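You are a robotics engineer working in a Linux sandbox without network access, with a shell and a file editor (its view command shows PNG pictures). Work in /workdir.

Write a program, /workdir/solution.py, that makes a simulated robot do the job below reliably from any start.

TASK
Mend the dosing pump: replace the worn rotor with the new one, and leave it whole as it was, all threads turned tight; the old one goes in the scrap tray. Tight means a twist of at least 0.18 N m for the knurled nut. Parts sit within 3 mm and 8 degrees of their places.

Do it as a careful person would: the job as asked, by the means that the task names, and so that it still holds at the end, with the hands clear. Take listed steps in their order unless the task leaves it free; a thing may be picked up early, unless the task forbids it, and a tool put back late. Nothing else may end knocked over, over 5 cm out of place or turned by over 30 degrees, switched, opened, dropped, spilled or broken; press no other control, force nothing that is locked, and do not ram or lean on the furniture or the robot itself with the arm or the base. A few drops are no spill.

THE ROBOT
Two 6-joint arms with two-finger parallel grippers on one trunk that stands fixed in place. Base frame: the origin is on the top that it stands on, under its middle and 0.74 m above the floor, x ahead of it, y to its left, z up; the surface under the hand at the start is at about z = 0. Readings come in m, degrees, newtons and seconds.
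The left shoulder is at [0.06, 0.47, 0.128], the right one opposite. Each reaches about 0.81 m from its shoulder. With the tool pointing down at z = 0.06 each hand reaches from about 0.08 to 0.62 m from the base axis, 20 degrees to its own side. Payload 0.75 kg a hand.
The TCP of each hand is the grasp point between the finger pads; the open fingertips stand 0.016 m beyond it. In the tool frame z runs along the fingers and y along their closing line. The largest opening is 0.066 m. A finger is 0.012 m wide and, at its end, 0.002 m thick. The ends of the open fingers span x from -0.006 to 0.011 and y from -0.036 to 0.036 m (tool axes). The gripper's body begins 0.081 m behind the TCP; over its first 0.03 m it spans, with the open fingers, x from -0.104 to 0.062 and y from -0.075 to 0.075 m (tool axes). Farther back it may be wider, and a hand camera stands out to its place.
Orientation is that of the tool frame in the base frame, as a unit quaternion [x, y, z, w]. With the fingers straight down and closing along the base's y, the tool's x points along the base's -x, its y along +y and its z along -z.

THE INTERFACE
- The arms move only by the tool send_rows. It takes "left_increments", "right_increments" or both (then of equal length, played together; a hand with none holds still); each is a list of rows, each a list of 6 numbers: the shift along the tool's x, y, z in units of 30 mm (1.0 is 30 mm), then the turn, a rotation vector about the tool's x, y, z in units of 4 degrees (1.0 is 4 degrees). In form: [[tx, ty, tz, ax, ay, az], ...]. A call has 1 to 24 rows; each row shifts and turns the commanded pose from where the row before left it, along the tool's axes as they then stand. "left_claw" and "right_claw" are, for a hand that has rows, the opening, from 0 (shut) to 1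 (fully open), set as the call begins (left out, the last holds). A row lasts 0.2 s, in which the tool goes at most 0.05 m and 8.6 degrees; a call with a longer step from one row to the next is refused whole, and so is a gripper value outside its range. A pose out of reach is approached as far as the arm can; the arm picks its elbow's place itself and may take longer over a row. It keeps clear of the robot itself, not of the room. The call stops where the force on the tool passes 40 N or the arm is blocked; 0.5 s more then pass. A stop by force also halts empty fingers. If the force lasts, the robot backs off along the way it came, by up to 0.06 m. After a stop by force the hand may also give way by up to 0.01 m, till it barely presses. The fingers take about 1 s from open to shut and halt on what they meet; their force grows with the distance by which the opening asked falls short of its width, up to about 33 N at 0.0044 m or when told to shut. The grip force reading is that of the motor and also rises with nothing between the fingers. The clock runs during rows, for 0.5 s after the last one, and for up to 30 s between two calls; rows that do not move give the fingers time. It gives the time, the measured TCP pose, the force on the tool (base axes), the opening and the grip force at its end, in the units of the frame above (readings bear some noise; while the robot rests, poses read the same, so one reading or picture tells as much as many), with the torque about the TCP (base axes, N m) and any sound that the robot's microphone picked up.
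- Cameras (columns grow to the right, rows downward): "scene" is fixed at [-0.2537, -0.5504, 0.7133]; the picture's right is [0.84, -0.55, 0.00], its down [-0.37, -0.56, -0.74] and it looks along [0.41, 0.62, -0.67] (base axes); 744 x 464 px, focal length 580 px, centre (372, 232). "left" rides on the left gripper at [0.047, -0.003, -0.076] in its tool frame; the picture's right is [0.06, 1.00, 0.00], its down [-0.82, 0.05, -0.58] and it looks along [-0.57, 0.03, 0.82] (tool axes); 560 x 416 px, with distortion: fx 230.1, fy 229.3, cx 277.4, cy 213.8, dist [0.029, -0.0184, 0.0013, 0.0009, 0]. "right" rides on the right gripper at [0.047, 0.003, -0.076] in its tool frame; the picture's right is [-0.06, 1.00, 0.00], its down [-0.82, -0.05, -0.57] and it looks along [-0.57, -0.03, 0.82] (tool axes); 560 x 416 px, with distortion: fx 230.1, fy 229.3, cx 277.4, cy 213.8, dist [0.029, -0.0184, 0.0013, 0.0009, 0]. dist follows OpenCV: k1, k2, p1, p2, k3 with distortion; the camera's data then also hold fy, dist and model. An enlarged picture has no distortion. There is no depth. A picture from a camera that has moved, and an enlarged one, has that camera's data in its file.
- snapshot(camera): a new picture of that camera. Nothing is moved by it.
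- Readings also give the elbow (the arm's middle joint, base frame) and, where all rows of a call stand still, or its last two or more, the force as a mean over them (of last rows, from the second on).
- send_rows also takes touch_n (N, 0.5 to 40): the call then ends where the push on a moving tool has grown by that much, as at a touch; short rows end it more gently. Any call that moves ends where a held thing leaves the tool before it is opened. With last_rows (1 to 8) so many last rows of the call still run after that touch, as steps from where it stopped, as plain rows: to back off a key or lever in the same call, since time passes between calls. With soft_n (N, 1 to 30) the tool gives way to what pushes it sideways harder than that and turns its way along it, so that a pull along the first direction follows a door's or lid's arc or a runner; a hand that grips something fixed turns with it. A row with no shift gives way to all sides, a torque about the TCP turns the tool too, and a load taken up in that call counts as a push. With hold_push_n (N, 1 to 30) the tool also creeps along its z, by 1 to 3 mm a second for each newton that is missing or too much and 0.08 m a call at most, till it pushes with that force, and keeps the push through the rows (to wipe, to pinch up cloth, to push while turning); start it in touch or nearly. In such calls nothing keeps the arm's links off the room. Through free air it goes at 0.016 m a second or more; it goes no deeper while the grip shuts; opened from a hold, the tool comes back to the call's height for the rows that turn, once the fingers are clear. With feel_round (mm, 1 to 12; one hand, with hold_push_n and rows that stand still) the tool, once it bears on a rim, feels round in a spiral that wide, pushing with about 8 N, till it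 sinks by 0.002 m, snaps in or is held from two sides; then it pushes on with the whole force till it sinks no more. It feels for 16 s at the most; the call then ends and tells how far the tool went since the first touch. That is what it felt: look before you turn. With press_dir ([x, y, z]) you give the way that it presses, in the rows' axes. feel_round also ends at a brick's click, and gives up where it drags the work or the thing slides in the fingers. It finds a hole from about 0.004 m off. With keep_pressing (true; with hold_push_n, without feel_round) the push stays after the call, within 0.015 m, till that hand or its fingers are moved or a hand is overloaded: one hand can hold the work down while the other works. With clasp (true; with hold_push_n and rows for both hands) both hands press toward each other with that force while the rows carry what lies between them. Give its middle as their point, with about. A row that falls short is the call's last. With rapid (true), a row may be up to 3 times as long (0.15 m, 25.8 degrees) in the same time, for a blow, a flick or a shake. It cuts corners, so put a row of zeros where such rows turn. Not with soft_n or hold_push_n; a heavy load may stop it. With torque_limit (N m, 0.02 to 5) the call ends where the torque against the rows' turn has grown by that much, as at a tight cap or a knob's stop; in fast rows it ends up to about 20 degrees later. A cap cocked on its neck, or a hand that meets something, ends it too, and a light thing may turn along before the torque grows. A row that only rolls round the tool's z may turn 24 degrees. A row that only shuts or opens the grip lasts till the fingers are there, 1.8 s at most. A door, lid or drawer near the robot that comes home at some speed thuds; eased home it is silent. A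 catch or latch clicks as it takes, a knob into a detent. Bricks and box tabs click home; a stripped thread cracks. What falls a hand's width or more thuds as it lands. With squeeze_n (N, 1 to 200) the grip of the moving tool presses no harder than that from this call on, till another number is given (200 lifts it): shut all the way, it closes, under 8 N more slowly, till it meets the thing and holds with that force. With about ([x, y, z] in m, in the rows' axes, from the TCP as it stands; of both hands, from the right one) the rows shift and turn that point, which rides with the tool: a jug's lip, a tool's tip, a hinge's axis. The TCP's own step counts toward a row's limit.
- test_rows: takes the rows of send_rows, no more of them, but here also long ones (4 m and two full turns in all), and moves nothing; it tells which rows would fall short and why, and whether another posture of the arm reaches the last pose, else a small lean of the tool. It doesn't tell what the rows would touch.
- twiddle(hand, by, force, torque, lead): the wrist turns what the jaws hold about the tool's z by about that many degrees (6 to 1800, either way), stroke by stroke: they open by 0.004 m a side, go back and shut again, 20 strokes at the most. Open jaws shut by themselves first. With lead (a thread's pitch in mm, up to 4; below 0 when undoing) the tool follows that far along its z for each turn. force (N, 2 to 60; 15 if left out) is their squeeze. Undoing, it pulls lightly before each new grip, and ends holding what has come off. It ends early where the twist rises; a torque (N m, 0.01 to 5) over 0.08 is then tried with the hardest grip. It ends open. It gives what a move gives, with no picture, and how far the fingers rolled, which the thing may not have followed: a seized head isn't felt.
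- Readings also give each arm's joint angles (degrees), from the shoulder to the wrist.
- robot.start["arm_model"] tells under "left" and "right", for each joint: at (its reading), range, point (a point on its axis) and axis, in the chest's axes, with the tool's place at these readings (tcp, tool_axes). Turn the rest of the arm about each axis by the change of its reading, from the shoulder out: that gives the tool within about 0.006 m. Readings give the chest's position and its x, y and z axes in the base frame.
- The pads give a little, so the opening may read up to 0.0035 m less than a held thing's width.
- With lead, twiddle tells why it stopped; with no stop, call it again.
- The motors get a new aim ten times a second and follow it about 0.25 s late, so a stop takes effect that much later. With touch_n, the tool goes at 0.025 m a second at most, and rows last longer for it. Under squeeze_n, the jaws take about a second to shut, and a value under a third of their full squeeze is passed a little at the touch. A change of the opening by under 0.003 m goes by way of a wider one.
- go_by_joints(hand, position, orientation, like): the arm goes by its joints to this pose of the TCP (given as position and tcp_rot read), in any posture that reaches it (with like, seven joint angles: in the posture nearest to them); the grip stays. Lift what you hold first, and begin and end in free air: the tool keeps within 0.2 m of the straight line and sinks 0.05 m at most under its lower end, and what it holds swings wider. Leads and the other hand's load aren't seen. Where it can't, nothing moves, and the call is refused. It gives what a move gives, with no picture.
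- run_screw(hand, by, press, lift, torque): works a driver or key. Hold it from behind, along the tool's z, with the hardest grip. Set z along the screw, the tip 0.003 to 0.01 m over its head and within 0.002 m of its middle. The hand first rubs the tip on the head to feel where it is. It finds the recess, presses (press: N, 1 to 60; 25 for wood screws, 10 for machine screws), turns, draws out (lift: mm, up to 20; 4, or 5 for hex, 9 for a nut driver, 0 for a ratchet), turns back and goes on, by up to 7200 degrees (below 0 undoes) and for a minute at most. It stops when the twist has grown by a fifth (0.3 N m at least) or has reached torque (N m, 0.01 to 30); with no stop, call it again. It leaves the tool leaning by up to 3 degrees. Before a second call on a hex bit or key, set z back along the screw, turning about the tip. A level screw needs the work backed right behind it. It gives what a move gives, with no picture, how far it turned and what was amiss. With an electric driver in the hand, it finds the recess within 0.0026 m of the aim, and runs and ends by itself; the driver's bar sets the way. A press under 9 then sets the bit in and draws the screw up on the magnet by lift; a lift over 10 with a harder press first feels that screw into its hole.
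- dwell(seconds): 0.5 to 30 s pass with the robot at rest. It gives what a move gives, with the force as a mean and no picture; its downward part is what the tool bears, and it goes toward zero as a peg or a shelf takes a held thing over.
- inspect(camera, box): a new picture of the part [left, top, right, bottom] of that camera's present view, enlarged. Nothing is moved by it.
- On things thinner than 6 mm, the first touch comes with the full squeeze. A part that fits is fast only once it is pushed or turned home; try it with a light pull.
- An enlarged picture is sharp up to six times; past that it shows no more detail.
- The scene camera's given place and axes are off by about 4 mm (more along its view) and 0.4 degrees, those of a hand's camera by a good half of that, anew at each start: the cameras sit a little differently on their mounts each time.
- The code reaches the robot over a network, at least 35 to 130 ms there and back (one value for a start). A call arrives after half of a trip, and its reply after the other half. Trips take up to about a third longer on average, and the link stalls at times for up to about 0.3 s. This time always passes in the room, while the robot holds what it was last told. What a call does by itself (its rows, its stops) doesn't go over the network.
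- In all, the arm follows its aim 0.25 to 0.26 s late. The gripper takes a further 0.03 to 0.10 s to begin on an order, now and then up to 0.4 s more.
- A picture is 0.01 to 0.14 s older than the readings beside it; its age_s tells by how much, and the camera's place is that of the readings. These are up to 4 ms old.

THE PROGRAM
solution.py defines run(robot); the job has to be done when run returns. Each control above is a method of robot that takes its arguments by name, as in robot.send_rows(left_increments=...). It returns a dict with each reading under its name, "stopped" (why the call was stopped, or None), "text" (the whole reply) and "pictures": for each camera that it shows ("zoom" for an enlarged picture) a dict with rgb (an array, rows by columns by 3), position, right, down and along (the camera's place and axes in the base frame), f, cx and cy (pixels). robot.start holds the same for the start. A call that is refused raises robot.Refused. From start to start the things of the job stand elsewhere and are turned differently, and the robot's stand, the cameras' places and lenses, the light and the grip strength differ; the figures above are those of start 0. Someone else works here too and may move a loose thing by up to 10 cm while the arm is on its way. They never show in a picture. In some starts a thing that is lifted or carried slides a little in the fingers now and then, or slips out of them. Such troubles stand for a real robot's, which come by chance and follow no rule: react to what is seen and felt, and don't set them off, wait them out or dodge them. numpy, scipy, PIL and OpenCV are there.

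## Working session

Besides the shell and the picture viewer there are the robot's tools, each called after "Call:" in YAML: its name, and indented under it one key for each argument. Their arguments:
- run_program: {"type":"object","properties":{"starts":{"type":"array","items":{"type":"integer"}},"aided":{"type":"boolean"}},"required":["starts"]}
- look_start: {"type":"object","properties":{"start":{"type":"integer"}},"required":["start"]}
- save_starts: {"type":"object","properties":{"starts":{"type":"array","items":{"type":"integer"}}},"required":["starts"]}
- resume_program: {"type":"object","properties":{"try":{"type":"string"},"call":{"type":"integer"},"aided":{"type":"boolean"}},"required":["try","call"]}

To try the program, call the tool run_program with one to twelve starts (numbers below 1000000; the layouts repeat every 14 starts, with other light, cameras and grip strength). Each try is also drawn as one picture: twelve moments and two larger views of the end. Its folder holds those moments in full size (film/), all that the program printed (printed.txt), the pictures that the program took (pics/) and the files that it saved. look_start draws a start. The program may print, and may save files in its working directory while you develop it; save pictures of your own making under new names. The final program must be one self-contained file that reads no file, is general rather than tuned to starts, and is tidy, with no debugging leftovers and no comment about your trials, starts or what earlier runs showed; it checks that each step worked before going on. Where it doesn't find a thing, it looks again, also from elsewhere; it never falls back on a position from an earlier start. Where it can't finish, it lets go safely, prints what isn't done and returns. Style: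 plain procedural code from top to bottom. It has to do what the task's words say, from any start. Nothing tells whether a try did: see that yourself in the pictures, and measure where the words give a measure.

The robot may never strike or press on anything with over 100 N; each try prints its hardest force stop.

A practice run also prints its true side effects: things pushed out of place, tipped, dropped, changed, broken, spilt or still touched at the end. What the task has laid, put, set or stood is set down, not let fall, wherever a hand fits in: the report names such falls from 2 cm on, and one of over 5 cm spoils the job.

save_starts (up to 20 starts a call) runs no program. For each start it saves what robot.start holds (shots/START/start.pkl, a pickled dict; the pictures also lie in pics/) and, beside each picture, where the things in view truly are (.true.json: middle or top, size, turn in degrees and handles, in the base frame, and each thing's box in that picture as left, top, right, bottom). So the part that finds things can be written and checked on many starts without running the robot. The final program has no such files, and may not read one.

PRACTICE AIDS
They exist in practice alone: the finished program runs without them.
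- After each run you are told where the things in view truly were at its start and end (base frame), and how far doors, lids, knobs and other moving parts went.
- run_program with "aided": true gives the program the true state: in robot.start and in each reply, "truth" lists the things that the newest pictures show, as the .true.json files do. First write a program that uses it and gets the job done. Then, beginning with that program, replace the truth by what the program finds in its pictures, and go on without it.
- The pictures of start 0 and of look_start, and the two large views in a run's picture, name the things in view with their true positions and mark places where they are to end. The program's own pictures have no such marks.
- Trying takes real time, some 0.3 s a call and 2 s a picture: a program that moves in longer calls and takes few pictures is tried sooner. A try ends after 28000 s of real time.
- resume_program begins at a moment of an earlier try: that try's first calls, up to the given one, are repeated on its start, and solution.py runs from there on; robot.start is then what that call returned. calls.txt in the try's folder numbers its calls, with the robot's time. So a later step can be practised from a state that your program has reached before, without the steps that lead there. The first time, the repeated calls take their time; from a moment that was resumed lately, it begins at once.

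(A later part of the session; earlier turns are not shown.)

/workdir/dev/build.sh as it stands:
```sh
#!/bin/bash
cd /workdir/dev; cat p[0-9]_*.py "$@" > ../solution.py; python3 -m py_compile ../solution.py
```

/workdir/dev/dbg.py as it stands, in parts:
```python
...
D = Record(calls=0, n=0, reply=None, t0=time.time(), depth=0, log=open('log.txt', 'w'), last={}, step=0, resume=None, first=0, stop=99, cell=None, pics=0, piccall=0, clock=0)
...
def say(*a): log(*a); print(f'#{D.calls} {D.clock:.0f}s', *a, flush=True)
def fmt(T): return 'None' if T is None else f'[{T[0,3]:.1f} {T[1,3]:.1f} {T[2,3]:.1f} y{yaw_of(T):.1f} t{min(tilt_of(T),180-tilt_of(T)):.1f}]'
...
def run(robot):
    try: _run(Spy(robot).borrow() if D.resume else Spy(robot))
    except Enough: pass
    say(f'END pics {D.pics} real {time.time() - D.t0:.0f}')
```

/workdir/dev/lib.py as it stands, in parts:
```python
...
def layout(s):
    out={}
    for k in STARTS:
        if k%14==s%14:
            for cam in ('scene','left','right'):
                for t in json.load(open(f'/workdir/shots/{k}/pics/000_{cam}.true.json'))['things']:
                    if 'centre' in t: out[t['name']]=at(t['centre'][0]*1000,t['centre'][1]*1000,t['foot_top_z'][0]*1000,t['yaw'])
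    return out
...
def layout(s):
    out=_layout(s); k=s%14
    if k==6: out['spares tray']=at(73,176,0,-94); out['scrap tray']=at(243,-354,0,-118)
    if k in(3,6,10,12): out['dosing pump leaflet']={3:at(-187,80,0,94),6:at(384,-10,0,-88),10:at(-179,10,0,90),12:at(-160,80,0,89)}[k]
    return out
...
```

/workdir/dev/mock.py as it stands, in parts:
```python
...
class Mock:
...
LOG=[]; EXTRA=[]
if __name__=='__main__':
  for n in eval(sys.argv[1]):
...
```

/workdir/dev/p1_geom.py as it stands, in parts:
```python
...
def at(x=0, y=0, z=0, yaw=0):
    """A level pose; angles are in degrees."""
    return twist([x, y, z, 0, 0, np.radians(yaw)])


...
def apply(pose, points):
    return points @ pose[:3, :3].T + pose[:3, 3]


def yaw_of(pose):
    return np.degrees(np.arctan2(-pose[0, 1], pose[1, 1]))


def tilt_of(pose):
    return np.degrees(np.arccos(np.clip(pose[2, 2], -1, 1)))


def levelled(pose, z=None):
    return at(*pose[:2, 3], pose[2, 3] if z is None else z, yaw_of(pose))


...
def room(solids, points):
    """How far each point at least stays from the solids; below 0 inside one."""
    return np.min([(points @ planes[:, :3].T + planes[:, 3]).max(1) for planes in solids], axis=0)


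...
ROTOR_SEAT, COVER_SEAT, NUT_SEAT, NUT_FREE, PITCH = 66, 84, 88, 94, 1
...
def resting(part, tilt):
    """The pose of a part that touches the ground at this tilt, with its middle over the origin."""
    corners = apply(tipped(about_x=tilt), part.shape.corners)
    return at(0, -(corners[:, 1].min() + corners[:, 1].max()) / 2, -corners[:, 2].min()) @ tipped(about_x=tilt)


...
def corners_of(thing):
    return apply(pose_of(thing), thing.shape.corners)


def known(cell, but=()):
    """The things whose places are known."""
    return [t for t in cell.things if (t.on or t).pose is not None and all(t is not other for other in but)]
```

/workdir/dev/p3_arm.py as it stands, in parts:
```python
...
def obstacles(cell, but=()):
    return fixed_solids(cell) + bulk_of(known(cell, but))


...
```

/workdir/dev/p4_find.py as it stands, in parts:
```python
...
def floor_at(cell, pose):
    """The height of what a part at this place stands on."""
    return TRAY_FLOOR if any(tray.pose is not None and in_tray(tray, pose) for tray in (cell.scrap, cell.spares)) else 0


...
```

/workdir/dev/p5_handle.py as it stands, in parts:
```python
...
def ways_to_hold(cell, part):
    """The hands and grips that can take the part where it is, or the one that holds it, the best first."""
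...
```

```bash
cd /workdir/dev; cat > x26.py <<'E'
import sys
src=open('mock.py').read().replace("if __name__=='__main__':","if 0:"); exec(src)
rng=np.random.default_rng(2); TOT={}
def tighten(cell,nut): nut.pose=levelled(nut.seat,NUT_SEAT)
def unscrew(cell,nut): nut.pose=nut.seat
def shoved(cell,part):
    P0=part.pose; a=rng.uniform(0,6.28); r=rng.uniform(45,100); tilt=0; yaw=rng.normal(0,25)
    if part.round: tilt=rng.choice([0,73,73,90,90,180]); yaw=rng.uniform(0,360)
    hop=part.round and rng.random()<.5
    solids=obstacles(cell,[part]); best=None
    for d in np.arange(0,r,3):
        P=at(P0[0,3]+d*np.cos(a),P0[1,3]+d*np.sin(a),0,yaw_of(P0)+yaw*(1 if part.round else d/r)); P=at(z=floor_at(cell,P))@P@resting(part,tilt)
        if room(solids,apply(P,part.shape.corners)).min()>-0.5: best=P
        elif d>12 and not hop: break
    return P0 if best is None else best
def snap(cell): return [(t.on,t.pose,t.lost) for t in cell.things],[dict(vars(h)) for h in cell.hands],dict(cell.robot.r)
def back(cell,s):
    for t,v in zip(cell.things,s[0]): t.on,t.pose,t.lost=v
    for h,v in zip(cell.hands,s[1]): vars(h).update(v)
    cell.robot.r=dict(s[2])
_mount=mount
def mount(cell,part,top):
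    s=snap(cell)
    for k in range(int(sys.argv[2])):
        P0=part.pose; part.pose=P=shoved(cell,part); LOG.clear(); ok=True
        try: _mount(cell,part,top)
        except Trouble as e: ok=False
        t=TOT.setdefault(part.name,[0,0]); t[0]+=1; t[1]+=not ok
        if not ok:
            back(cell,s); part.pose=P; c=corners_of(part)
            names=['trunk','mast','f1','f2']+[t.name for t in known(cell,[part]) for _ in t.shape.bulk]; r=[room([x],c).min() for x in obstacles(cell,[part])]
            print(N,part.name,fmt(P0),'->',fmt(P),round(tilt_of(P)),'near',names[np.argmin(r)],round(min(r)),'|',' '.join(LOG)[-110:],flush=True)
            pickle.dump(([(None if t.on is None else 0,t.pose) for t in cell.things],cell.things.index(part) if 0 else [t is part for t in cell.things].index(True)),open(f'/tmp/shv_{N}_{part.name[:3]}{TOT[part.name][0]}.pkl','wb'))
        back(cell,s)
    _mount(cell,part,top)
for N in eval(sys.argv[1]):
    R=Mock(N); R.L=layout(N); run(R); print(N,TOT,flush=True)
E
cat > xs.py <<'E'


rng = np.random.default_rng(int(time.time() * 1000) % 2 ** 31)
def fake(name):
    def f(cell):
        part = cell.nuts[name] if isinstance(name, int) else getattr(cell, name)
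        if part.on is not None: return
        for _ in range(300):
            a, r = rng.uniform(0, 6.28), rng.uniform(35, 100); P0 = part.pose
            P = at(P0[0, 3] + r * np.cos(a), P0[1, 3] + r * np.sin(a), 0, yaw_of(P0) + rng.normal(0, 25)); P = at(z=floor_at(cell, P)) @ P
            if room(obstacles(cell, [part]), apply(P, part.shape.corners)).min() > 3:
                part.pose = P
                if ways_to_hold(cell, part): say('FAKE', part.name, fmt(P0), fmt(P)); return
                part.pose = P0
    return f
D.before = {5: fake('new'), 6: fake('cover'), 7: fake(0), 8: fake(1)}
E
./build.sh dbg.py xs.py; export OMP_NUM_THREADS=1; (nohup python3 x26.py "range(14)" 10 > o6.txt 2>&1 &) ; sleep 100; cat o6.txt
```

```text
(no output)
```

Call:
run_program:
  starts: [182,183,185,186,187,188,189,190,191,192,193,194]
  aided: true

```text
start 182: the program ran to its end; ended at 1412 s after 559 calls; force stops 0; side effects: none; picture: runs/036_start182/film.png
truly, at the start (base frame, m): dosing pump middle [0.133, 0.002, 0.05], turned -91.0 degrees; new rotor middle [0.182, 0.192, 0.02], turned -15.0 degrees; pump cover middle [0.133, 0.002, 0.094], turned -91.0 degrees; knurled nut middle [0.134, 0.048, 0.104], turned -91.0 degrees; knurled nut middle [0.133, -0.044, 0.104], turned -91.0 degrees; worn rotor middle [0.133, 0.002, 0.082], turned -91.0 degrees; scrap tray top [0.11, -0.239, 0.004], turned -113.0 degrees; dosing pump leaflet middle [0.373, -0.095, 0.133], turned -93.0 degrees; scrap tray middle [0.11, -0.239, 0.015], turned -113.0 degrees; spares tray middle [0.123, 0.288, 0.007], turned -98.0 degrees
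truly, at the end (base frame, m): dosing pump middle [0.134, 0.002, 0.05], turned -92.0 degrees; new rotor middle [0.134, 0.001, 0.082], turned -92.0 degrees; pump cover middle [0.134, 0.003, 0.094], turned -92.0 degrees; knurled nut middle [0.135, 0.048, 0.104], turned -158.0 degrees; knurled nut middle [0.133, -0.044, 0.104], turned -132.0 degrees; worn rotor middle [0.104, -0.237, 0.02], turned -113.0 degrees; scrap tray top [0.11, -0.239, 0.004], turned -113.0 degrees; spares tray middle [0.123, 0.288, 0.007], turned -98.0 degrees; scrap tray middle [0.11, -0.239, 0.015], turned -113.0 degrees; dosing pump leaflet middle [0.373, -0.095, 0.133], turned -93.0 degrees
#0 0s STEP 0 survey  real 1
#25 75s STEP 1 set_aside nut real 467
#99 297s STEP 2 set_aside nut real 1044
#178 491s STEP 3 set_aside cover real 1550
#203 548s STEP 4 scrap worn rotor real 1714
#233 602s STEP 5 mount new rotor real 1829
#233 602s FAKE new rotor [182.8 190.8 4.0 y165.2 t0.0] [111.4 166.4 0.0 y179.0 t0.0]
#240 616s TROUBLE the new rotor is not where it was @ mount bring take see_resting
#274 669s STEP 6 mount cover real 1998
#274 669s FAKE cover [285.7 207.7 -0.3 y-90.9 t0.0] [245.2 218.6 0.0 y-78.9 t0.0]
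#280 682s TROUBLE the cover is not where it was @ mount bring take see_resting
#320 756s STEP 7 fasten nut real 2252
#320 756s FAKE nut [174.0 -138.7 0.5 y58.9 t0.0] [222.1 -161.0 0.0 y88.3 t0.0]
#327 778s TROUBLE the nut is not where it was @ fasten mount bring take see_resting
#418 988s STEP 8 fasten nut real 2906
#418 988s FAKE nut [147.0 136.4 0.1 y-61.1 t0.0] [240.8 144.1 0.0 y-100.2 t0.0]
#426 1015s TROUBLE the nut is not where it was @ fasten mount bring take see_resting
#555 1398s STEP 9 finish  real 4080
#559 1412s END pics 177 real 4089

start 183: the program ran to its end; ended at 1322 s after 578 calls; force stops 0; side effects: none; picture: runs/036_start183/film.png
truly, at the start (base frame, m): dosing pump middle [0.16, 0.123, 0.05], turned -86.0 degrees; new rotor middle [0.063, 0.103, 0.016], turned -84.0 degrees; pump cover middle [0.16, 0.123, 0.094], turned -86.0 degrees; knurled nut middle [0.157, 0.169, 0.104], turned -86.0 degrees; knurled nut middle [0.164, 0.077, 0.104], turned -86.0 degrees; worn rotor middle [0.16, 0.123, 0.082], turned -86.0 degrees; spares tray middle [0.25, 0.378, 0.007], turned -67.0 degrees; scrap tray middle [0.147, -0.176, 0.015], turned -104.0 degrees
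truly, at the end (base frame, m): dosing pump middle [0.155, 0.126, 0.05], turned -85.0 degrees; new rotor middle [0.156, 0.125, 0.082], turned -86.0 degrees; pump cover middle [0.156, 0.125, 0.094], turned -85.0 degrees; knurled nut middle [0.151, 0.171, 0.104], turned -134.0 degrees; knurled nut middle [0.159, 0.08, 0.104], turned 174.0 degrees; worn rotor middle [0.146, -0.18, 0.02], turned 167.0 degrees; spares tray middle [0.25, 0.378, 0.007], turned -67.0 degrees; scrap tray middle [0.147, -0.176, 0.015], turned -104.0 degrees
#0 0s STEP 0 survey  real 1
#17 5s STEP 1 set_aside nut real 261
#94 262s STEP 2 set_aside nut real 864
#171 451s STEP 3 set_aside cover real 1333
#201 513s STEP 4 scrap worn rotor real 1480
#262 635s STEP 5 mount new rotor real 1788
#262 635s FAKE new rotor [59.5 106.8 0.0 y97.8 t0.0] [65.0 145.3 0.0 y104.8 t0.0]
#269 652s TROUBLE the new rotor is not where it was @ mount bring take see_resting
#310 723s STEP 6 mount cover real 1972
#310 723s FAKE cover [62.2 263.5 -0.0 y34.2 t0.0] [109.9 227.4 0.0 y44.9 t0.0]
#316 733s TROUBLE the cover is not where it was @ mount bring take see_resting
#351 799s STEP 7 fasten nut real 2203
#351 799s FAKE nut [194.5 0.9 -0.8 y-85.4 t0.0] [151.0 -76.4 0.0 y-87.7 t0.0]
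#358 826s TROUBLE the nut is not where it was @ fasten mount bring take see_resting
#453 1042s TRUTH MOVED dosing pump [0.16, 0.123, 0.05] -86.0 -> [0.158, 0.121, 0.05] -85.0
#465 1057s STEP 8 fasten nut real 2892
#465 1057s FAKE nut [218.9 317.4 5.8 y-55.6 t0.0] [151.2 388.2 4.0 y-40.0 t0.0]
#471 1073s TROUBLE the nut is not where it was @ fasten mount bring take see_resting
#549 1274s TRUTH MOVED dosing pump [0.157, 0.123, 0.05] -86.0 -> [0.157, 0.126, 0.05] -85.0
#574 1310s STEP 9 finish  real 3665
#578 1322s END pics 174 real 3674

start 185: the program ran to its end; ended at 1403 s after 629 calls; force stops 0; side effects: none; picture: runs/036_start185/film.png
truly, at the start (base frame, m): dosing pump middle [0.162, 0.021, 0.05], turned 76.0 degrees; new rotor middle [0.141, -0.222, 0.02], turned 77.0 degrees; pump cover middle [0.162, 0.021, 0.094], turned 76.0 degrees; knurled nut middle [0.151, -0.023, 0.104], turned 76.0 degrees; knurled nut middle [0.174, 0.066, 0.104], turned 76.0 degrees; worn rotor middle [0.162, 0.021, 0.082], turned 76.0 degrees; scrap tray top [0.081, 0.266, 0.004], turned 100.0 degrees; scrap tray middle [0.081, 0.266, 0.015], turned 100.0 degrees; spares tray middle [0.088, -0.266, 0.007], turned 104.0 degrees
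truly, at the end (base frame, m): dosing pump middle [0.165, 0.021, 0.05], turned 74.0 degrees; new rotor middle [0.165, 0.021, 0.082], turned 75.0 degrees; pump cover middle [0.164, 0.021, 0.094], turned 74.0 degrees; knurled nut middle [0.152, -0.023, 0.104], turned 73.0 degrees; knurled nut middle [0.177, 0.065, 0.104], turned 29.0 degrees; worn rotor middle [0.083, 0.268, 0.02], turned 100.0 degrees; scrap tray top [0.081, 0.266, 0.004], turned 100.0 degrees; spares tray middle [0.088, -0.266, 0.007], turned 104.0 degrees; scrap tray middle [0.081, 0.266, 0.015], turned 100.0 degrees
#0 0s STEP 0 survey  real 2
#40 59s STEP 1 set_aside nut real 562
#131 330s STEP 2 set_aside nut real 1103
#227 551s STEP 3 set_aside cover real 1653
#257 604s STEP 4 scrap worn rotor real 1777
#290 662s STEP 5 mount new rotor real 1884
#290 662s FAKE new rotor [140.7 -221.4 4.0 y76.5 t0.0] [146.1 -312.2 4.0 y111.8 t0.0]
#296 675s TROUBLE the new rotor is not where it was @ mount bring take see_resting
#330 743s STEP 6 mount cover real 2112
#330 743s FAKE cover [70.9 -261.0 5.0 y104.6 t0.0] [35.8 -277.8 4.0 y80.5 t0.0]
#335 754s TROUBLE the cover is not where it was @ mount bring take see_resting
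#374 826s STEP 7 fasten nut real 2405
#374 826s FAKE nut [133.9 155.8 -0.3 y-104.3 t0.0] [194.2 176.1 0.0 y-133.5 t0.0]
#382 850s TROUBLE the nut is not where it was @ fasten mount bring take see_resting
#505 1109s STEP 8 fasten nut real 3214
#505 1109s FAKE nut [109.5 -113.6 0.8 y105.5 t0.0] [117.6 -69.5 0.0 y90.5 t0.0]
#512 1131s TROUBLE the nut is not where it was @ fasten mount bring take see_resting
#624 1387s STEP 9 finish  real 3906
#629 1403s END pics 180 real 3916

start 186: the program ran to its end; ended at 1354 s after 582 calls; force stops 0; side effects: none; picture: runs/036_start186/film.png
truly, at the start (base frame, m): dosing pump middle [0.165, -0.005, 0.05], turned -91.0 degrees; new rotor middle [0.183, 0.173, 0.02], turned 94.0 degrees; pump cover middle [0.165, -0.005, 0.094], turned -91.0 degrees; knurled nut middle [0.166, 0.041, 0.104], turned -91.0 degrees; knurled nut middle [0.165, -0.051, 0.104], turned -91.0 degrees; worn rotor middle [0.165, -0.005, 0.082], turned -91.0 degrees; scrap tray top [0.154, -0.222, 0.004], turned -89.0 degrees; dosing pump leaflet middle [0.408, -0.062, 0.133], turned -96.0 degrees; scrap tray middle [0.154, -0.222, 0.015], turned -89.0 degrees; spares tray middle [0.156, 0.247, 0.007], turned -96.0 degrees
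truly, at the end (base frame, m): dosing pump middle [0.167, -0.006, 0.05], turned -93.0 degrees; new rotor middle [0.167, -0.006, 0.082], turned 86.0 degrees; pump cover middle [0.166, -0.007, 0.094], turned -93.0 degrees; knurled nut middle [0.17, 0.04, 0.104], turned 49.0 degrees; knurled nut middle [0.165, -0.052, 0.104], turned -140.0 degrees; worn rotor middle [0.153, -0.216, 0.02], turned -178.0 degrees; scrap tray top [0.154, -0.222, 0.004], turned -89.0 degrees; scrap tray middle [0.154, -0.222, 0.015], turned -89.0 degrees; spares tray middle [0.156, 0.247, 0.007], turned -96.0 degrees
#0 0s STEP 0 survey  real 1
#17 8s STEP 1 set_aside nut real 300
#109 282s STEP 2 set_aside nut real 934
#198 524s STEP 3 set_aside cover real 1577
#228 582s STEP 4 scrap worn rotor real 1724
#255 635s STEP 5 mount new rotor real 1826
#255 635s FAKE new rotor [185.9 170.2 4.0 y-86.6 t0.0] [155.3 115.5 0.0 y-29.8 t0.0]
#262 649s TROUBLE the new rotor is not where it was @ mount bring take see_resting
#301 713s STEP 6 mount cover real 2015
#301 713s FAKE cover [167.0 263.6 3.7 y173.4 t0.0] [161.3 222.1 4.0 y-176.6 t0.0]
#306 724s TROUBLE the cover is not where it was @ mount bring take see_resting
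#345 796s STEP 7 fasten nut real 2276
#345 796s FAKE nut [266.8 -95.1 1.2 y59.3 t0.0] [274.8 -160.3 0.0 y39.9 t0.0]
#353 821s TROUBLE the nut is not where it was @ fasten mount bring take see_resting
#458 1066s STEP 8 fasten nut real 3071
#458 1066s FAKE nut [286.1 148.5 1.6 y29.4 t0.0] [300.2 85.9 0.0 y6.9 t0.0]
#466 1093s TROUBLE the nut is not where it was @ fasten mount bring take see_resting
#578 1341s STEP 9 finish  real 3792
#582 1354s END pics 162 real 3803

start 187: the program ran to its end; ended at 1384 s after 596 calls; force stops 0; side effects: none; picture: runs/036_start187/film.png
truly, at the start (base frame, m): dosing pump middle [0.153, 0.001, 0.05], turned -72.0 degrees; new rotor middle [0.147, 0.226, 0.02], turned -155.0 degrees; pump cover middle [0.153, 0.001, 0.094], turned -72.0 degrees; knurled nut middle [0.139, 0.045, 0.104], turned -72.0 degrees; knurled nut middle [0.168, -0.043, 0.104], turned -72.0 degrees; worn rotor middle [0.153, 0.001, 0.082], turned -72.0 degrees; scrap tray top [0.127, -0.257, 0.004], turned -79.0 degrees; dosing pump leaflet middle [0.39, -0.09, 0.133], turned -78.0 degrees; scrap tray middle [0.127, -0.257, 0.015], turned -79.0 degrees; spares tray middle [0.081, 0.257, 0.007], turned -93.0 degrees
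truly, at the end (base frame, m): dosing pump middle [0.152, 0.0, 0.05], turned -73.0 degrees; new rotor middle [0.153, -0.001, 0.082], turned 107.0 degrees; pump cover middle [0.151, -0.001, 0.094], turned -73.0 degrees; knurled nut middle [0.139, 0.044, 0.104], turned -174.0 degrees; knurled nut middle [0.166, -0.044, 0.104], turned -35.0 degrees; worn rotor middle [0.121, -0.251, 0.02], turned -170.0 degrees; scrap tray top [0.127, -0.257, 0.004], turned -79.0 degrees; scrap tray middle [0.127, -0.257, 0.015], turned -79.0 degrees; spares tray middle [0.081, 0.257, 0.007], turned -93.0 degrees
#0 0s STEP 0 survey  real 3
#28 76s STEP 1 set_aside nut real 502
#117 315s STEP 2 set_aside nut real 1079
#203 520s STEP 3 set_aside cover real 1579
#232 584s STEP 4 scrap worn rotor real 1759
#262 644s STEP 5 mount new rotor real 1889
#262 644s FAKE new rotor [147.6 226.4 4.0 y-154.7 t0.0] [72.0 267.7 4.0 y-168.0 t0.0]
#270 660s TROUBLE the new rotor is not where it was @ mount bring take see_resting
#316 752s STEP 6 mount cover real 2210
#316 752s FAKE cover [244.9 190.6 0.5 y87.1 t0.0] [305.8 208.6 0.0 y80.7 t0.0]
#322 766s TROUBLE the cover is not where it was @ mount bring take see_resting
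#358 842s STEP 7 fasten nut real 2482
#358 842s FAKE nut [257.3 -124.8 -0.4 y79.1 t0.0] [217.0 -164.9 0.0 y72.9 t0.0]
#365 865s TROUBLE the nut is not where it was @ fasten mount bring take see_resting
#479 1112s STEP 8 fasten nut real 3256
#479 1112s FAKE nut [89.7 202.4 4.1 y-131.0 t0.0] [162.9 232.5 4.0 y-122.9 t0.0]
#487 1138s TROUBLE the nut is not where it was @ fasten mount bring take see_resting
#593 1372s STEP 9 finish  real 3896
#596 1384s END pics 173 real 3902

start 188: the program ran to its end; ended at 1292 s after 576 calls; force stops 0; side effects: none; picture: runs/036_start188/film.png
truly, at the start (base frame, m): dosing pump middle [0.118, -0.117, 0.05], turned -92.0 degrees; new rotor middle [0.139, 0.131, 0.02], turned 121.0 degrees; pump cover middle [0.118, -0.117, 0.094], turned -92.0 degrees; knurled nut middle [0.12, -0.071, 0.104], turned -92.0 degrees; knurled nut middle [0.117, -0.163, 0.104], turned -92.0 degrees; worn rotor middle [0.118, -0.117, 0.082], turned -92.0 degrees; scrap tray top [0.243, -0.354, 0.004], turned -118.0 degrees; scrap tray middle [0.243, -0.354, 0.015], turned -118.0 degrees
truly, at the end (base frame, m): dosing pump middle [0.115, -0.124, 0.05], turned -94.0 degrees; new rotor middle [0.115, -0.123, 0.082], turned 85.0 degrees; pump cover middle [0.116, -0.123, 0.094], turned -94.0 degrees; knurled nut middle [0.119, -0.078, 0.104], turned -167.0 degrees; knurled nut middle [0.111, -0.17, 0.104], turned -138.0 degrees; worn rotor middle [0.234, -0.351, 0.02], turned -118.0 degrees; scrap tray top [0.243, -0.354, 0.004], turned -118.0 degrees; scrap tray middle [0.243, -0.354, 0.015], turned -118.0 degrees
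#0 0s STEP 0 survey  real 2
#18 5s STEP 1 set_aside nut real 314
#104 266s STEP 2 set_aside nut real 922
#183 448s STEP 3 set_aside cover real 1373
#207 497s STEP 4 scrap worn rotor real 1488
#235 547s STEP 5 mount new rotor real 1609
#235 547s FAKE new rotor [137.4 131.6 4.0 y-57.5 t0.0] [66.8 195.0 4.0 y-64.3 t0.0]
#247 588s TROUBLE the new rotor is not where it was @ mount bring take see_resting
#316 706s STEP 6 mount cover real 2002
#316 706s FAKE cover [85.6 -264.2 -0.6 y-0.7 t0.0] [54.6 -286.6 0.0 y0.9 t0.0]
#322 717s TROUBLE the cover is not where it was @ mount bring take see_resting
#361 780s STEP 7 fasten nut real 2198
#361 780s FAKE nut [243.0 -162.4 1.2 y58.1 t0.0] [281.8 -209.1 0.0 y30.7 t0.0]
#367 796s TROUBLE the nut is not where it was @ fasten mount bring take see_resting
#463 1024s TRUTH MOVED dosing pump [0.116, -0.12, 0.05] -92.0 -> [0.114, -0.123, 0.05] -93.0
#473 1038s STEP 8 fasten nut real 2933
#473 1038s FAKE nut [245.5 -112.1 0.3 y59.0 t0.0] [213.7 -199.5 0.0 y40.6 t0.0]
#479 1055s TROUBLE the nut is not where it was @ fasten mount bring take see_resting
#571 1273s STEP 9 finish  real 3620
#576 1292s END pics 173 real 3652

start 189: the program ran to its end; ended at 1382 s after 609 calls; force stops 0; side effects: none; picture: runs/036_start189/film.png
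truly, at the start (base frame, m): dosing pump middle [0.15, 0.032, 0.05], turned -80.0 degrees; new rotor middle [0.178, 0.308, 0.02], turned -164.0 degrees; pump cover middle [0.15, 0.032, 0.094], turned -80.0 degrees; knurled nut middle [0.141, 0.077, 0.104], turned -80.0 degrees; knurled nut middle [0.158, -0.014, 0.104], turned -80.0 degrees; worn rotor middle [0.15, 0.032, 0.082], turned -80.0 degrees; scrap tray top [0.18, -0.251, 0.004], turned -97.0 degrees; dosing pump leaflet middle [0.404, -0.021, 0.133], turned -83.0 degrees; spares tray middle [0.148, 0.256, 0.007], turned -83.0 degrees; scrap tray middle [0.18, -0.251, 0.015], turned -97.0 degrees
truly, at the end (base frame, m): dosing pump middle [0.151, 0.032, 0.05], turned -79.0 degrees; new rotor middle [0.152, 0.031, 0.082], turned 101.0 degrees; pump cover middle [0.15, 0.031, 0.094], turned -79.0 degrees; knurled nut middle [0.142, 0.077, 0.104], turned 115.0 degrees; knurled nut middle [0.16, -0.013, 0.104], turned -122.0 degrees; worn rotor middle [0.178, -0.255, 0.02], turned 174.0 degrees; scrap tray middle [0.18, -0.251, 0.015], turned -97.0 degrees; spares tray middle [0.148, 0.256, 0.007], turned -83.0 degrees
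#0 0s STEP 0 survey  real 1
#17 9s STEP 1 set_aside nut real 257
#94 249s STEP 2 set_aside nut real 808
#183 478s STEP 3 set_aside cover real 1419
#210 538s STEP 4 scrap worn rotor real 1582
#241 601s STEP 5 mount new rotor real 1751
#241 601s FAKE new rotor [179.4 309.7 4.0 y-164.1 t0.0] [198.5 280.0 4.0 y177.1 t0.0]
#248 613s TROUBLE the new rotor is not where it was @ mount bring take see_resting
#303 696s STEP 6 mount cover real 1988
#303 696s FAKE cover [141.9 224.0 3.0 y-173.3 t0.0] [139.9 292.9 4.0 y-168.1 t0.0]
#308 706s TROUBLE the cover is not where it was @ mount bring take see_resting
#347 780s STEP 7 fasten nut real 2261
#347 780s FAKE nut [222.2 -100.9 1.0 y71.7 t0.0] [180.3 -163.0 0.0 y62.8 t0.0]
#354 801s TROUBLE the nut is not where it was @ fasten mount bring take see_resting
#464 1047s STEP 8 fasten nut real 3083
#464 1047s FAKE nut [252.4 100.9 0.6 y-78.4 t0.0] [274.4 30.2 0.0 y-62.9 t0.0]
#473 1074s TROUBLE the nut is not where it was @ fasten mount bring take see_resting
#605 1370s STEP 9 finish  real 3931
#609 1382s END pics 175 real 3939

start 190: the program ran to its end; ended at 1405 s after 595 calls; force stops 0; side effects: none; picture: runs/036_start190/film.png
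truly, at the start (base frame, m): dosing pump middle [0.163, -0.018, 0.05], turned -114.0 degrees; new rotor middle [0.174, 0.333, 0.02], turned 113.0 degrees; pump cover middle [0.163, -0.018, 0.094], turned -114.0 degrees; knurled nut middle [0.182, 0.024, 0.104], turned -114.0 degrees; knurled nut middle [0.144, -0.06, 0.104], turned -114.0 degrees; worn rotor middle [0.163, -0.018, 0.082], turned -114.0 degrees; scrap tray top [0.076, -0.226, 0.004], turned -82.0 degrees; dosing pump leaflet middle [0.411, 0.053, 0.133], turned -94.0 degrees; scrap tray middle [0.076, -0.226, 0.015], turned -82.0 degrees; spares tray middle [0.144, 0.253, 0.007], turned -69.0 degrees
truly, at the end (base frame, m): dosing pump middle [0.163, -0.019, 0.05], turned -113.0 degrees; new rotor middle [0.163, -0.019, 0.082], turned 66.0 degrees; pump cover middle [0.163, -0.019, 0.094], turned -113.0 degrees; knurled nut middle [0.18, 0.024, 0.104], turned 177.0 degrees; knurled nut middle [0.145, -0.061, 0.104], turned -158.0 degrees; worn rotor middle [0.073, -0.228, 0.02], turned -82.0 degrees; scrap tray top [0.076, -0.225, 0.004], turned -82.0 degrees; spares tray middle [0.144, 0.253, 0.007], turned -69.0 degrees; scrap tray middle [0.076, -0.225, 0.015], turned -82.0 degrees
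#0 0s STEP 0 survey  real 2
#18 8s STEP 1 set_aside nut real 318
#104 263s STEP 2 set_aside nut real 867
#189 492s STEP 3 set_aside cover real 1437
#219 556s STEP 4 scrap worn rotor real 1577
#252 609s STEP 5 mount new rotor real 1692
#252 609s FAKE new rotor [173.4 330.2 4.0 y111.1 t0.0] [95.7 284.0 4.0 y145.7 t0.0]
#259 623s TROUBLE the new rotor is not where it was @ mount bring take see_resting
#302 696s STEP 6 mount cover real 1904
#302 696s FAKE cover [244.8 -186.6 -1.4 y125.8 t0.0] [189.3 -236.2 0.0 y110.3 t0.0]
#311 719s TROUBLE the cover is not where it was @ mount bring take see_resting
#355 790s STEP 7 fasten nut real 2114
#355 790s FAKE nut [266.8 -69.3 -0.4 y65.9 t0.0] [285.0 11.0 0.0 y100.9 t0.0]
#363 816s TROUBLE the nut is not where it was @ fasten mount bring take see_resting
#478 1094s STEP 8 fasten nut real 3018
#478 1094s FAKE nut [223.0 127.3 0.2 y-54.2 t0.0] [309.1 77.7 0.0 y-38.6 t0.0]
#486 1123s TROUBLE the nut is not where it was @ fasten mount bring take see_resting
#591 1390s STEP 9 finish  real 3852
#595 1405s END pics 168 real 3865

start 191: the program ran to its end; ended at 1352 s after 571 calls; force stops 0; side effects: none; picture: runs/036_start191/film.png
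truly, at the start (base frame, m): dosing pump middle [0.134, 0.008, 0.05], turned -97.0 degrees; new rotor middle [0.066, 0.209, 0.02], turned 95.0 degrees; pump cover middle [0.134, 0.008, 0.094], turned -97.0 degrees; knurled nut middle [0.139, 0.054, 0.104], turned -97.0 degrees; knurled nut middle [0.128, -0.038, 0.104], turned -97.0 degrees; worn rotor middle [0.134, 0.008, 0.082], turned -97.0 degrees; scrap tray top [0.176, -0.238, 0.004], turned -90.0 degrees; dosing pump leaflet middle [0.395, 0.041, 0.133], turned -87.0 degrees; scrap tray middle [0.176, -0.238, 0.015], turned -90.0 degrees; spares tray middle [0.095, 0.279, 0.007], turned -68.0 degrees
truly, at the end (base frame, m): dosing pump middle [0.135, 0.009, 0.05], turned -98.0 degrees; new rotor middle [0.135, 0.009, 0.082], turned 81.0 degrees; pump cover middle [0.136, 0.008, 0.094], turned -98.0 degrees; knurled nut middle [0.142, 0.054, 0.104], turned -140.0 degrees; knurled nut middle [0.129, -0.037, 0.104], turned -177.0 degrees; worn rotor middle [0.173, -0.235, 0.02], turned -89.0 degrees; scrap tray top [0.176, -0.238, 0.004], turned -90.0 degrees; scrap tray middle [0.176, -0.238, 0.015], turned -90.0 degrees; spares tray middle [0.095, 0.279, 0.007], turned -68.0 degrees
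#0 0s STEP 0 survey  real 3
#15 8s STEP 1 set_aside nut real 285
#99 259s STEP 2 set_aside nut real 875
#193 490s STEP 3 set_aside cover real 1476
#216 548s STEP 4 scrap worn rotor real 1628
#249 606s STEP 5 mount new rotor real 1760
#249 606s FAKE new rotor [68.6 207.7 4.0 y93.7 t0.0] [111.6 146.8 0.0 y138.6 t0.0]
#257 625s TROUBLE the new rotor is not where it was @ mount bring take see_resting
#294 696s STEP 6 mount cover real 1969
#294 696s FAKE cover [215.7 138.0 1.0 y-7.5 t0.0] [221.1 103.0 0.0 y-32.1 t0.0]
#301 713s TROUBLE the cover is not where it was @ mount bring take see_resting
#334 791s STEP 7 fasten nut real 2296
#334 791s FAKE nut [259.1 -70.1 0.4 y52.4 t0.0] [264.1 -7.5 0.0 y52.9 t0.0]
#342 817s TROUBLE the nut is not where it was @ fasten mount bring take see_resting
#454 1078s STEP 8 fasten nut real 3138
#454 1078s FAKE nut [261.9 35.6 1.1 y-67.8 t0.0] [217.6 41.8 0.0 y-43.6 t0.0]
#463 1106s TROUBLE the nut is not where it was @ fasten mount bring take see_resting
#567 1340s STEP 9 finish  real 3871
#571 1352s END pics 162 real 3878

start 192: the program ran to its end; ended at 1287 s after 554 calls; force stops 0; side effects: none; picture: runs/036_start192/film.png
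truly, at the start (base frame, m): dosing pump middle [0.157, 0.036, 0.05], turned 79.0 degrees; new rotor middle [0.038, -0.274, 0.02], turned 145.0 degrees; pump cover middle [0.157, 0.036, 0.094], turned 79.0 degrees; knurled nut middle [0.148, -0.009, 0.104], turned 79.0 degrees; knurled nut middle [0.166, 0.081, 0.104], turned 79.0 degrees; worn rotor middle [0.157, 0.036, 0.082], turned 79.0 degrees; scrap tray top [0.064, 0.274, 0.004], turned 97.0 degrees; scrap tray middle [0.064, 0.274, 0.015], turned 97.0 degrees; spares tray middle [0.103, -0.258, 0.007], turned 111.0 degrees
truly, at the end (base frame, m): dosing pump middle [0.157, 0.037, 0.05], turned 79.0 degrees; new rotor middle [0.157, 0.037, 0.082], turned 79.0 degrees; pump cover middle [0.156, 0.038, 0.094], turned 79.0 degrees; knurled nut middle [0.148, -0.008, 0.104], turned 37.0 degrees; knurled nut middle [0.166, 0.082, 0.104], turned 12.0 degrees; worn rotor middle [0.064, 0.277, 0.02], turned 96.0 degrees; scrap tray top [0.064, 0.274, 0.004], turned 97.0 degrees; spares tray middle [0.103, -0.258, 0.007], turned 111.0 degrees
#0 0s STEP 0 survey  real 3
#15 11s STEP 1 set_aside nut real 276
#94 260s STEP 2 set_aside nut real 842
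#187 483s STEP 3 set_aside cover real 1412
#213 541s STEP 4 scrap worn rotor real 1569
#251 604s STEP 5 mount new rotor real 1708
#251 604s FAKE new rotor [37.6 -274.2 4.0 y144.3 t0.0] [-21.7 -292.2 0.0 y120.4 t0.0]
#259 621s TROUBLE the new rotor is not where it was @ mount bring take see_resting
#296 690s STEP 6 mount cover real 1920
#296 690s FAKE cover [126.4 -243.0 4.6 y107.8 t0.0] [55.1 -257.0 4.0 y136.8 t0.0]
#303 706s TROUBLE the cover is not where it was @ mount bring take see_resting
#335 770s STEP 7 fasten nut real 2187
#335 770s FAKE nut [75.5 160.3 -0.5 y-101.7 t0.0] [-15.1 131.6 0.0 y-89.8 t0.0]
#343 799s TROUBLE the nut is not where it was @ fasten mount bring take see_resting
#444 1026s STEP 8 fasten nut real 2909
#444 1026s FAKE nut [112.6 -100.1 0.9 y107.5 t0.0] [94.0 -173.1 4.0 y76.3 t0.0]
#452 1048s TROUBLE the nut is not where it was @ fasten mount bring take see_resting
#549 1266s STEP 9 finish  real 3610
#554 1287s END pics 159 real 3639

start 193: the program ran to its end; ended at 1347 s after 596 calls; force stops 0; side effects: none; picture: runs/036_start193/film.png
truly, at the start (base frame, m): dosing pump middle [0.153, 0.019, 0.05], turned -60.0 degrees; new rotor middle [0.191, 0.245, 0.02], turned -132.0 degrees; pump cover middle [0.153, 0.019, 0.094], turned -60.0 degrees; knurled nut middle [0.13, 0.059, 0.104], turned -60.0 degrees; knurled nut middle [0.176, -0.021, 0.104], turned -60.0 degrees; worn rotor middle [0.153, 0.019, 0.082], turned -60.0 degrees; scrap tray top [0.142, -0.216, 0.004], turned -115.0 degrees; dosing pump leaflet middle [0.392, -0.064, 0.133], turned -93.0 degrees; spares tray middle [0.119, 0.278, 0.007], turned -91.0 degrees; scrap tray middle [0.142, -0.216, 0.015], turned -115.0 degrees
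truly, at the end (base frame, m): dosing pump middle [0.154, 0.015, 0.05], turned -61.0 degrees; new rotor middle [0.154, 0.015, 0.082], turned -61.0 degrees; pump cover middle [0.152, 0.016, 0.094], turned -61.0 degrees; knurled nut middle [0.131, 0.055, 0.104], turned -101.0 degrees; knurled nut middle [0.176, -0.025, 0.104], turned -102.0 degrees; worn rotor middle [0.141, -0.221, 0.02], turned -115.0 degrees; scrap tray top [0.142, -0.216, 0.004], turned -115.0 degrees; spares tray middle [0.119, 0.278, 0.007], turned -91.0 degrees; scrap tray middle [0.142, -0.216, 0.015], turned -115.0 degrees
#0 0s STEP 0 survey  real 1
#17 8s STEP 1 set_aside nut real 256
#102 264s STEP 2 set_aside nut real 837
#191 489s STEP 3 set_aside cover real 1418
#219 549s STEP 4 scrap worn rotor real 1568
#251 604s STEP 5 mount new rotor real 1697
#251 604s FAKE new rotor [193.5 247.6 4.0 y-132.8 t0.0] [237.0 322.8 0.0 y-115.9 t0.0]
#256 617s TROUBLE the new rotor is not where it was @ mount bring take see_resting
#299 695s STEP 6 mount cover real 1914
#299 695s FAKE cover [287.4 241.1 -1.8 y91.6 t0.0] [320.8 268.5 0.0 y69.7 t0.0]
#305 707s TROUBLE the cover is not where it was @ mount bring take see_resting
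#341 774s STEP 7 fasten nut real 2109
#341 774s FAKE nut [246.7 -94.0 0.7 y60.9 t0.0] [238.7 -53.2 0.0 y28.8 t0.0]
#348 795s TROUBLE the nut is not where it was @ fasten mount bring take see_resting
#460 1036s STEP 8 fasten nut real 2880
#460 1036s FAKE nut [250.4 120.1 -0.4 y-59.1 t0.0] [160.7 157.5 0.0 y-43.8 t0.0]
#469 1061s TROUBLE the nut is not where it was @ fasten mount bring take see_resting
#593 1334s STEP 9 finish  real 3814
#596 1346s END pics 168 real 3824

start 194: the program ran to its end; ended at 1388 s after 562 calls; force stops 0; side effects: none; picture: runs/036_start194/film.png
truly, at the start (base frame, m): dosing pump middle [0.12, 0.039, 0.05], turned 91.0 degrees; new rotor middle [0.122, -0.251, 0.02], turned 137.0 degrees; pump cover middle [0.12, 0.039, 0.094], turned 91.0 degrees; knurled nut middle [0.12, -0.007, 0.104], turned 91.0 degrees; knurled nut middle [0.119, 0.085, 0.104], turned 91.0 degrees; worn rotor middle [0.12, 0.039, 0.082], turned 91.0 degrees; scrap tray top [0.12, 0.231, 0.004], turned 90.0 degrees; scrap tray middle [0.12, 0.231, 0.015], turned 90.0 degrees; spares tray middle [0.129, -0.247, 0.007], turned 71.0 degrees
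truly, at the end (base frame, m): dosing pump middle [0.12, 0.038, 0.05], turned 90.0 degrees; new rotor middle [0.119, 0.038, 0.082], turned 91.0 degrees; pump cover middle [0.119, 0.039, 0.094], turned 90.0 degrees; knurled nut middle [0.119, -0.008, 0.104], turned 45.0 degrees; knurled nut middle [0.12, 0.084, 0.104], turned 46.0 degrees; worn rotor middle [0.123, 0.229, 0.02], turned -179.0 degrees; scrap tray top [0.12, 0.231, 0.004], turned 90.0 degrees; spares tray middle [0.129, -0.247, 0.007], turned 71.0 degrees; scrap tray middle [0.12, 0.231, 0.015], turned 90.0 degrees
#0 0s STEP 0 survey  real 1
#16 8s STEP 1 set_aside nut real 311
#96 275s STEP 2 set_aside nut real 947
#176 500s STEP 3 set_aside cover real 1543
#200 556s STEP 4 scrap worn rotor real 1706
#228 612s STEP 5 mount new rotor real 1832
#228 612s FAKE new rotor [121.8 -248.9 4.0 y136.9 t0.0] [183.4 -306.8 4.0 y85.4 t0.0]
#235 625s TROUBLE the new rotor is not where it was @ mount bring take see_resting
#286 719s STEP 6 mount cover real 2118
#286 719s FAKE cover [-12.6 -167.5 -0.8 y70.0 t0.0] [-48.7 -168.6 0.0 y63.2 t0.0]
#292 737s TROUBLE the cover is not where it was @ mount bring take see_resting
#329 821s STEP 7 fasten nut real 2431
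#329 821s FAKE nut [6.5 196.8 1.1 y-179.3 t0.0] [-37.6 218.3 0.0 y-172.5 t0.0]
#336 845s TROUBLE the nut is not where it was @ fasten mount bring take see_resting
#438 1102s STEP 8 fasten nut real 3276
#438 1102s FAKE nut [106.5 -187.3 3.3 y90.5 t0.0] [128.0 -222.3 4.0 y82.0 t0.0]
#445 1124s TROUBLE the nut is not where it was @ fasten mount bring take see_resting
#499 1248s TRUTH MOVED dosing pump [0.119, 0.039, 0.05] 91.0 -> [0.122, 0.04, 0.05] 92.0
#559 1376s STEP 9 finish  real 3940
#562 1387s END pics 164 real 3946
```

```bash
cd /workdir; python3 - <<'E'
import glob,re
for run in sorted(glob.glob('runs/03[56]_*')):
    segs=open(run+'/log.txt').read().split('> tighten')[1:]; out=[]
    for s in segs:
        st=re.findall(r'< stroke (\d+) deg z ([\d.]+) twist ([-\d.]+)',s.split('STEP')[0])
        out.append(' '.join(f'{a}/{c}' for a,b,c in st[-4:]).ljust(36))
    print(run[-3:],' | '.join(out))
E
cat dev/o6.txt | cut -c1-230
```

```text
168 26/0.04 26/0.01 25/0.18 8/0.33       | 26/0.03 26/0.14 8/0.27 8/0.34       
169 25/0.18 7/0.19 8/0.34 7/0.48         | 26/0.00 9/0.16 8/0.09 24/0.40       
170 26/0.16 8/0.22 7/0.27 7/0.47         | 26/0.01 25/0.12 8/0.18 7/0.33       
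171 26/0.14 8/0.23 7/0.32 8/0.38         | 26/0.05 25/0.14 8/0.26 8/0.35       
172 26/0.06 8/0.21 7/0.31 8/0.41         | 25/0.16 8/0.21 7/0.32 7/0.42        
173 26/0.03 25/0.17 8/0.28 7/0.35        | 26/0.03 25/0.16 8/0.24 7/0.35       
174 26/-0.02 26/0.11 8/0.29 7/0.37       | 8/0.19 8/0.24 8/0.31 7/0.43         
177 25/0.16 9/0.22 7/0.28 7/0.36         | 26/0.11 26/0.22 7/0.30 7/0.44       
178 25/0.11 9/0.16 7/0.28 7/0.43         | 26/0.04 26/0.13 8/0.23 8/0.32       
179 26/0.14 8/0.20 7/0.31 8/0.41         | 26/0.02 25/0.13 8/0.16 8/0.32       
180 26/-0.02 26/0.01 25/0.21 7/0.32      | 26/-0.01 26/0.09 8/0.20 7/0.35      
181 26/0.06 26/0.08 9/0.08 24/0.42       | 25/0.17 8/0.25 8/0.30 7/0.49        
182 26/0.09 26/0.18 8/0.23 7/0.33        | 25/0.14 8/0.22 7/0.29 7/0.43        
183 9/0.09 25/0.20 7/0.27 7/0.55         | 26/0.06 25/0.26 7/0.30 7/0.43       
185 25/0.11 8/0.20 8/0.28 7/0.39         | 10/0.03 25/0.10 24/0.32 7/0.45      
186 9/0.13 7/0.25 7/0.30 7/0.40          | 26/0.09 9/0.13 7/0.22 7/0.32        
187 9/0.17 8/0.18 7/0.32 8/0.35          | 8/0.05 8/0.12 8/0.27 7/0.38         
188 26/-0.01 25/0.22 8/0.22 8/0.36       | 26/-0.01 25/0.15 8/0.31 7/0.42      
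189 25/0.17 9/0.21 7/0.30 7/0.37         | 25/0.10 8/0.24 7/0.32 7/0.43        
190 26/0.16 8/0.19 8/0.32 7/0.39         | 9/0.07 25/0.20 7/0.30 7/0.39        
191 26/0.14 8/0.25 7/0.30 7/0.46         | 25/0.19 8/0.20 8/0.30 7/0.38        
192 26/0.06 9/0.07 24/0.32 8/0.47        | 26/0.00 25/0.14 8/0.27 7/0.39       
193 26/0.07 25/0.18 8/0.26 7/0.44        | 26/-0.01 25/0.15 8/0.21 7/0.36      
194 26/0.05 25/0.16 8/0.28 8/0.34        | 9/-0.01 26/-0.03 26/0.10 24/0.40    
0 nut [172.2 -135.0 0.0 yaw 59.0 tilt 0.0] -> [160.8 -199.1 10.6 yaw 46.3 tilt 73.0] 73 near scrap tray 4 | TROUBLE no hand can take the nut to its place @bring
0 nut [172.2 -135.0 0.0 yaw 59.0 tilt 0.0] -> [158.1 -175.3 13.0 yaw 165.6 tilt 90.0] 90 near scrap tray 2 | TROUBLE no hand can take the nut to its place @bring
0 nut [172.2 -135.0 0.0 yaw 59.0 tilt 0.0] -> [180.1 -151.5 6.6 yaw -3.1 tilt 73.0] 73 near scrap tray 1 | TROUBLE no hand can take the nut to its place @bring
0 {'new rotor': [10, 0], 'cover': [10, 0], 'nut': [20, 3]}
1 new rotor [63.0 103.0 0.0 yaw -84.0 tilt 0.0] -> [91.6 94.0 0.0 yaw -79.1 tilt 0.0] 0 near pump 2 | TROUBLE no hand can take the new rotor to its place @bring
1 new rotor [63.0 103.0 0.0 yaw -84.0 tilt 0.0] -> [37.8 51.9 0.0 yaw -74.0 tilt 0.0] 0 near trunk 0 | TROUBLE no hand can take the new rotor to its place @bring
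1 new rotor [63.0 103.0 0.0 yaw -84.0 tilt 0.0] -> [57.2 34.2 0.0 yaw -107.3 tilt 0.0] 0 near trunk 0 | TROUBLE no hand can take the new rotor to its place @bring
1 new rotor [63.0 103.0 0.0 yaw -84.0 tilt 0.0] -> [92.2 96.0 0.0 yaw -87.9 tilt 0.0] 0 near pump 2 | TROUBLE no hand can take the new rotor to its place @bring
1 new rotor [63.0 103.0 0.0 yaw -84.0 tilt 0.0] -> [53.3 34.7 0.0 yaw -89.1 tilt 0.0] 0 near trunk 1 | TROUBLE no hand can take the new rotor to its place @bring
1 new rotor [63.0 103.0 0.0 yaw -84.0 tilt 0.0] -> [50.4 47.4 0.0 yaw -76.4 tilt 0.0] 0 near trunk 5 | TROUBLE no hand can take the new rotor to its place @bring
```

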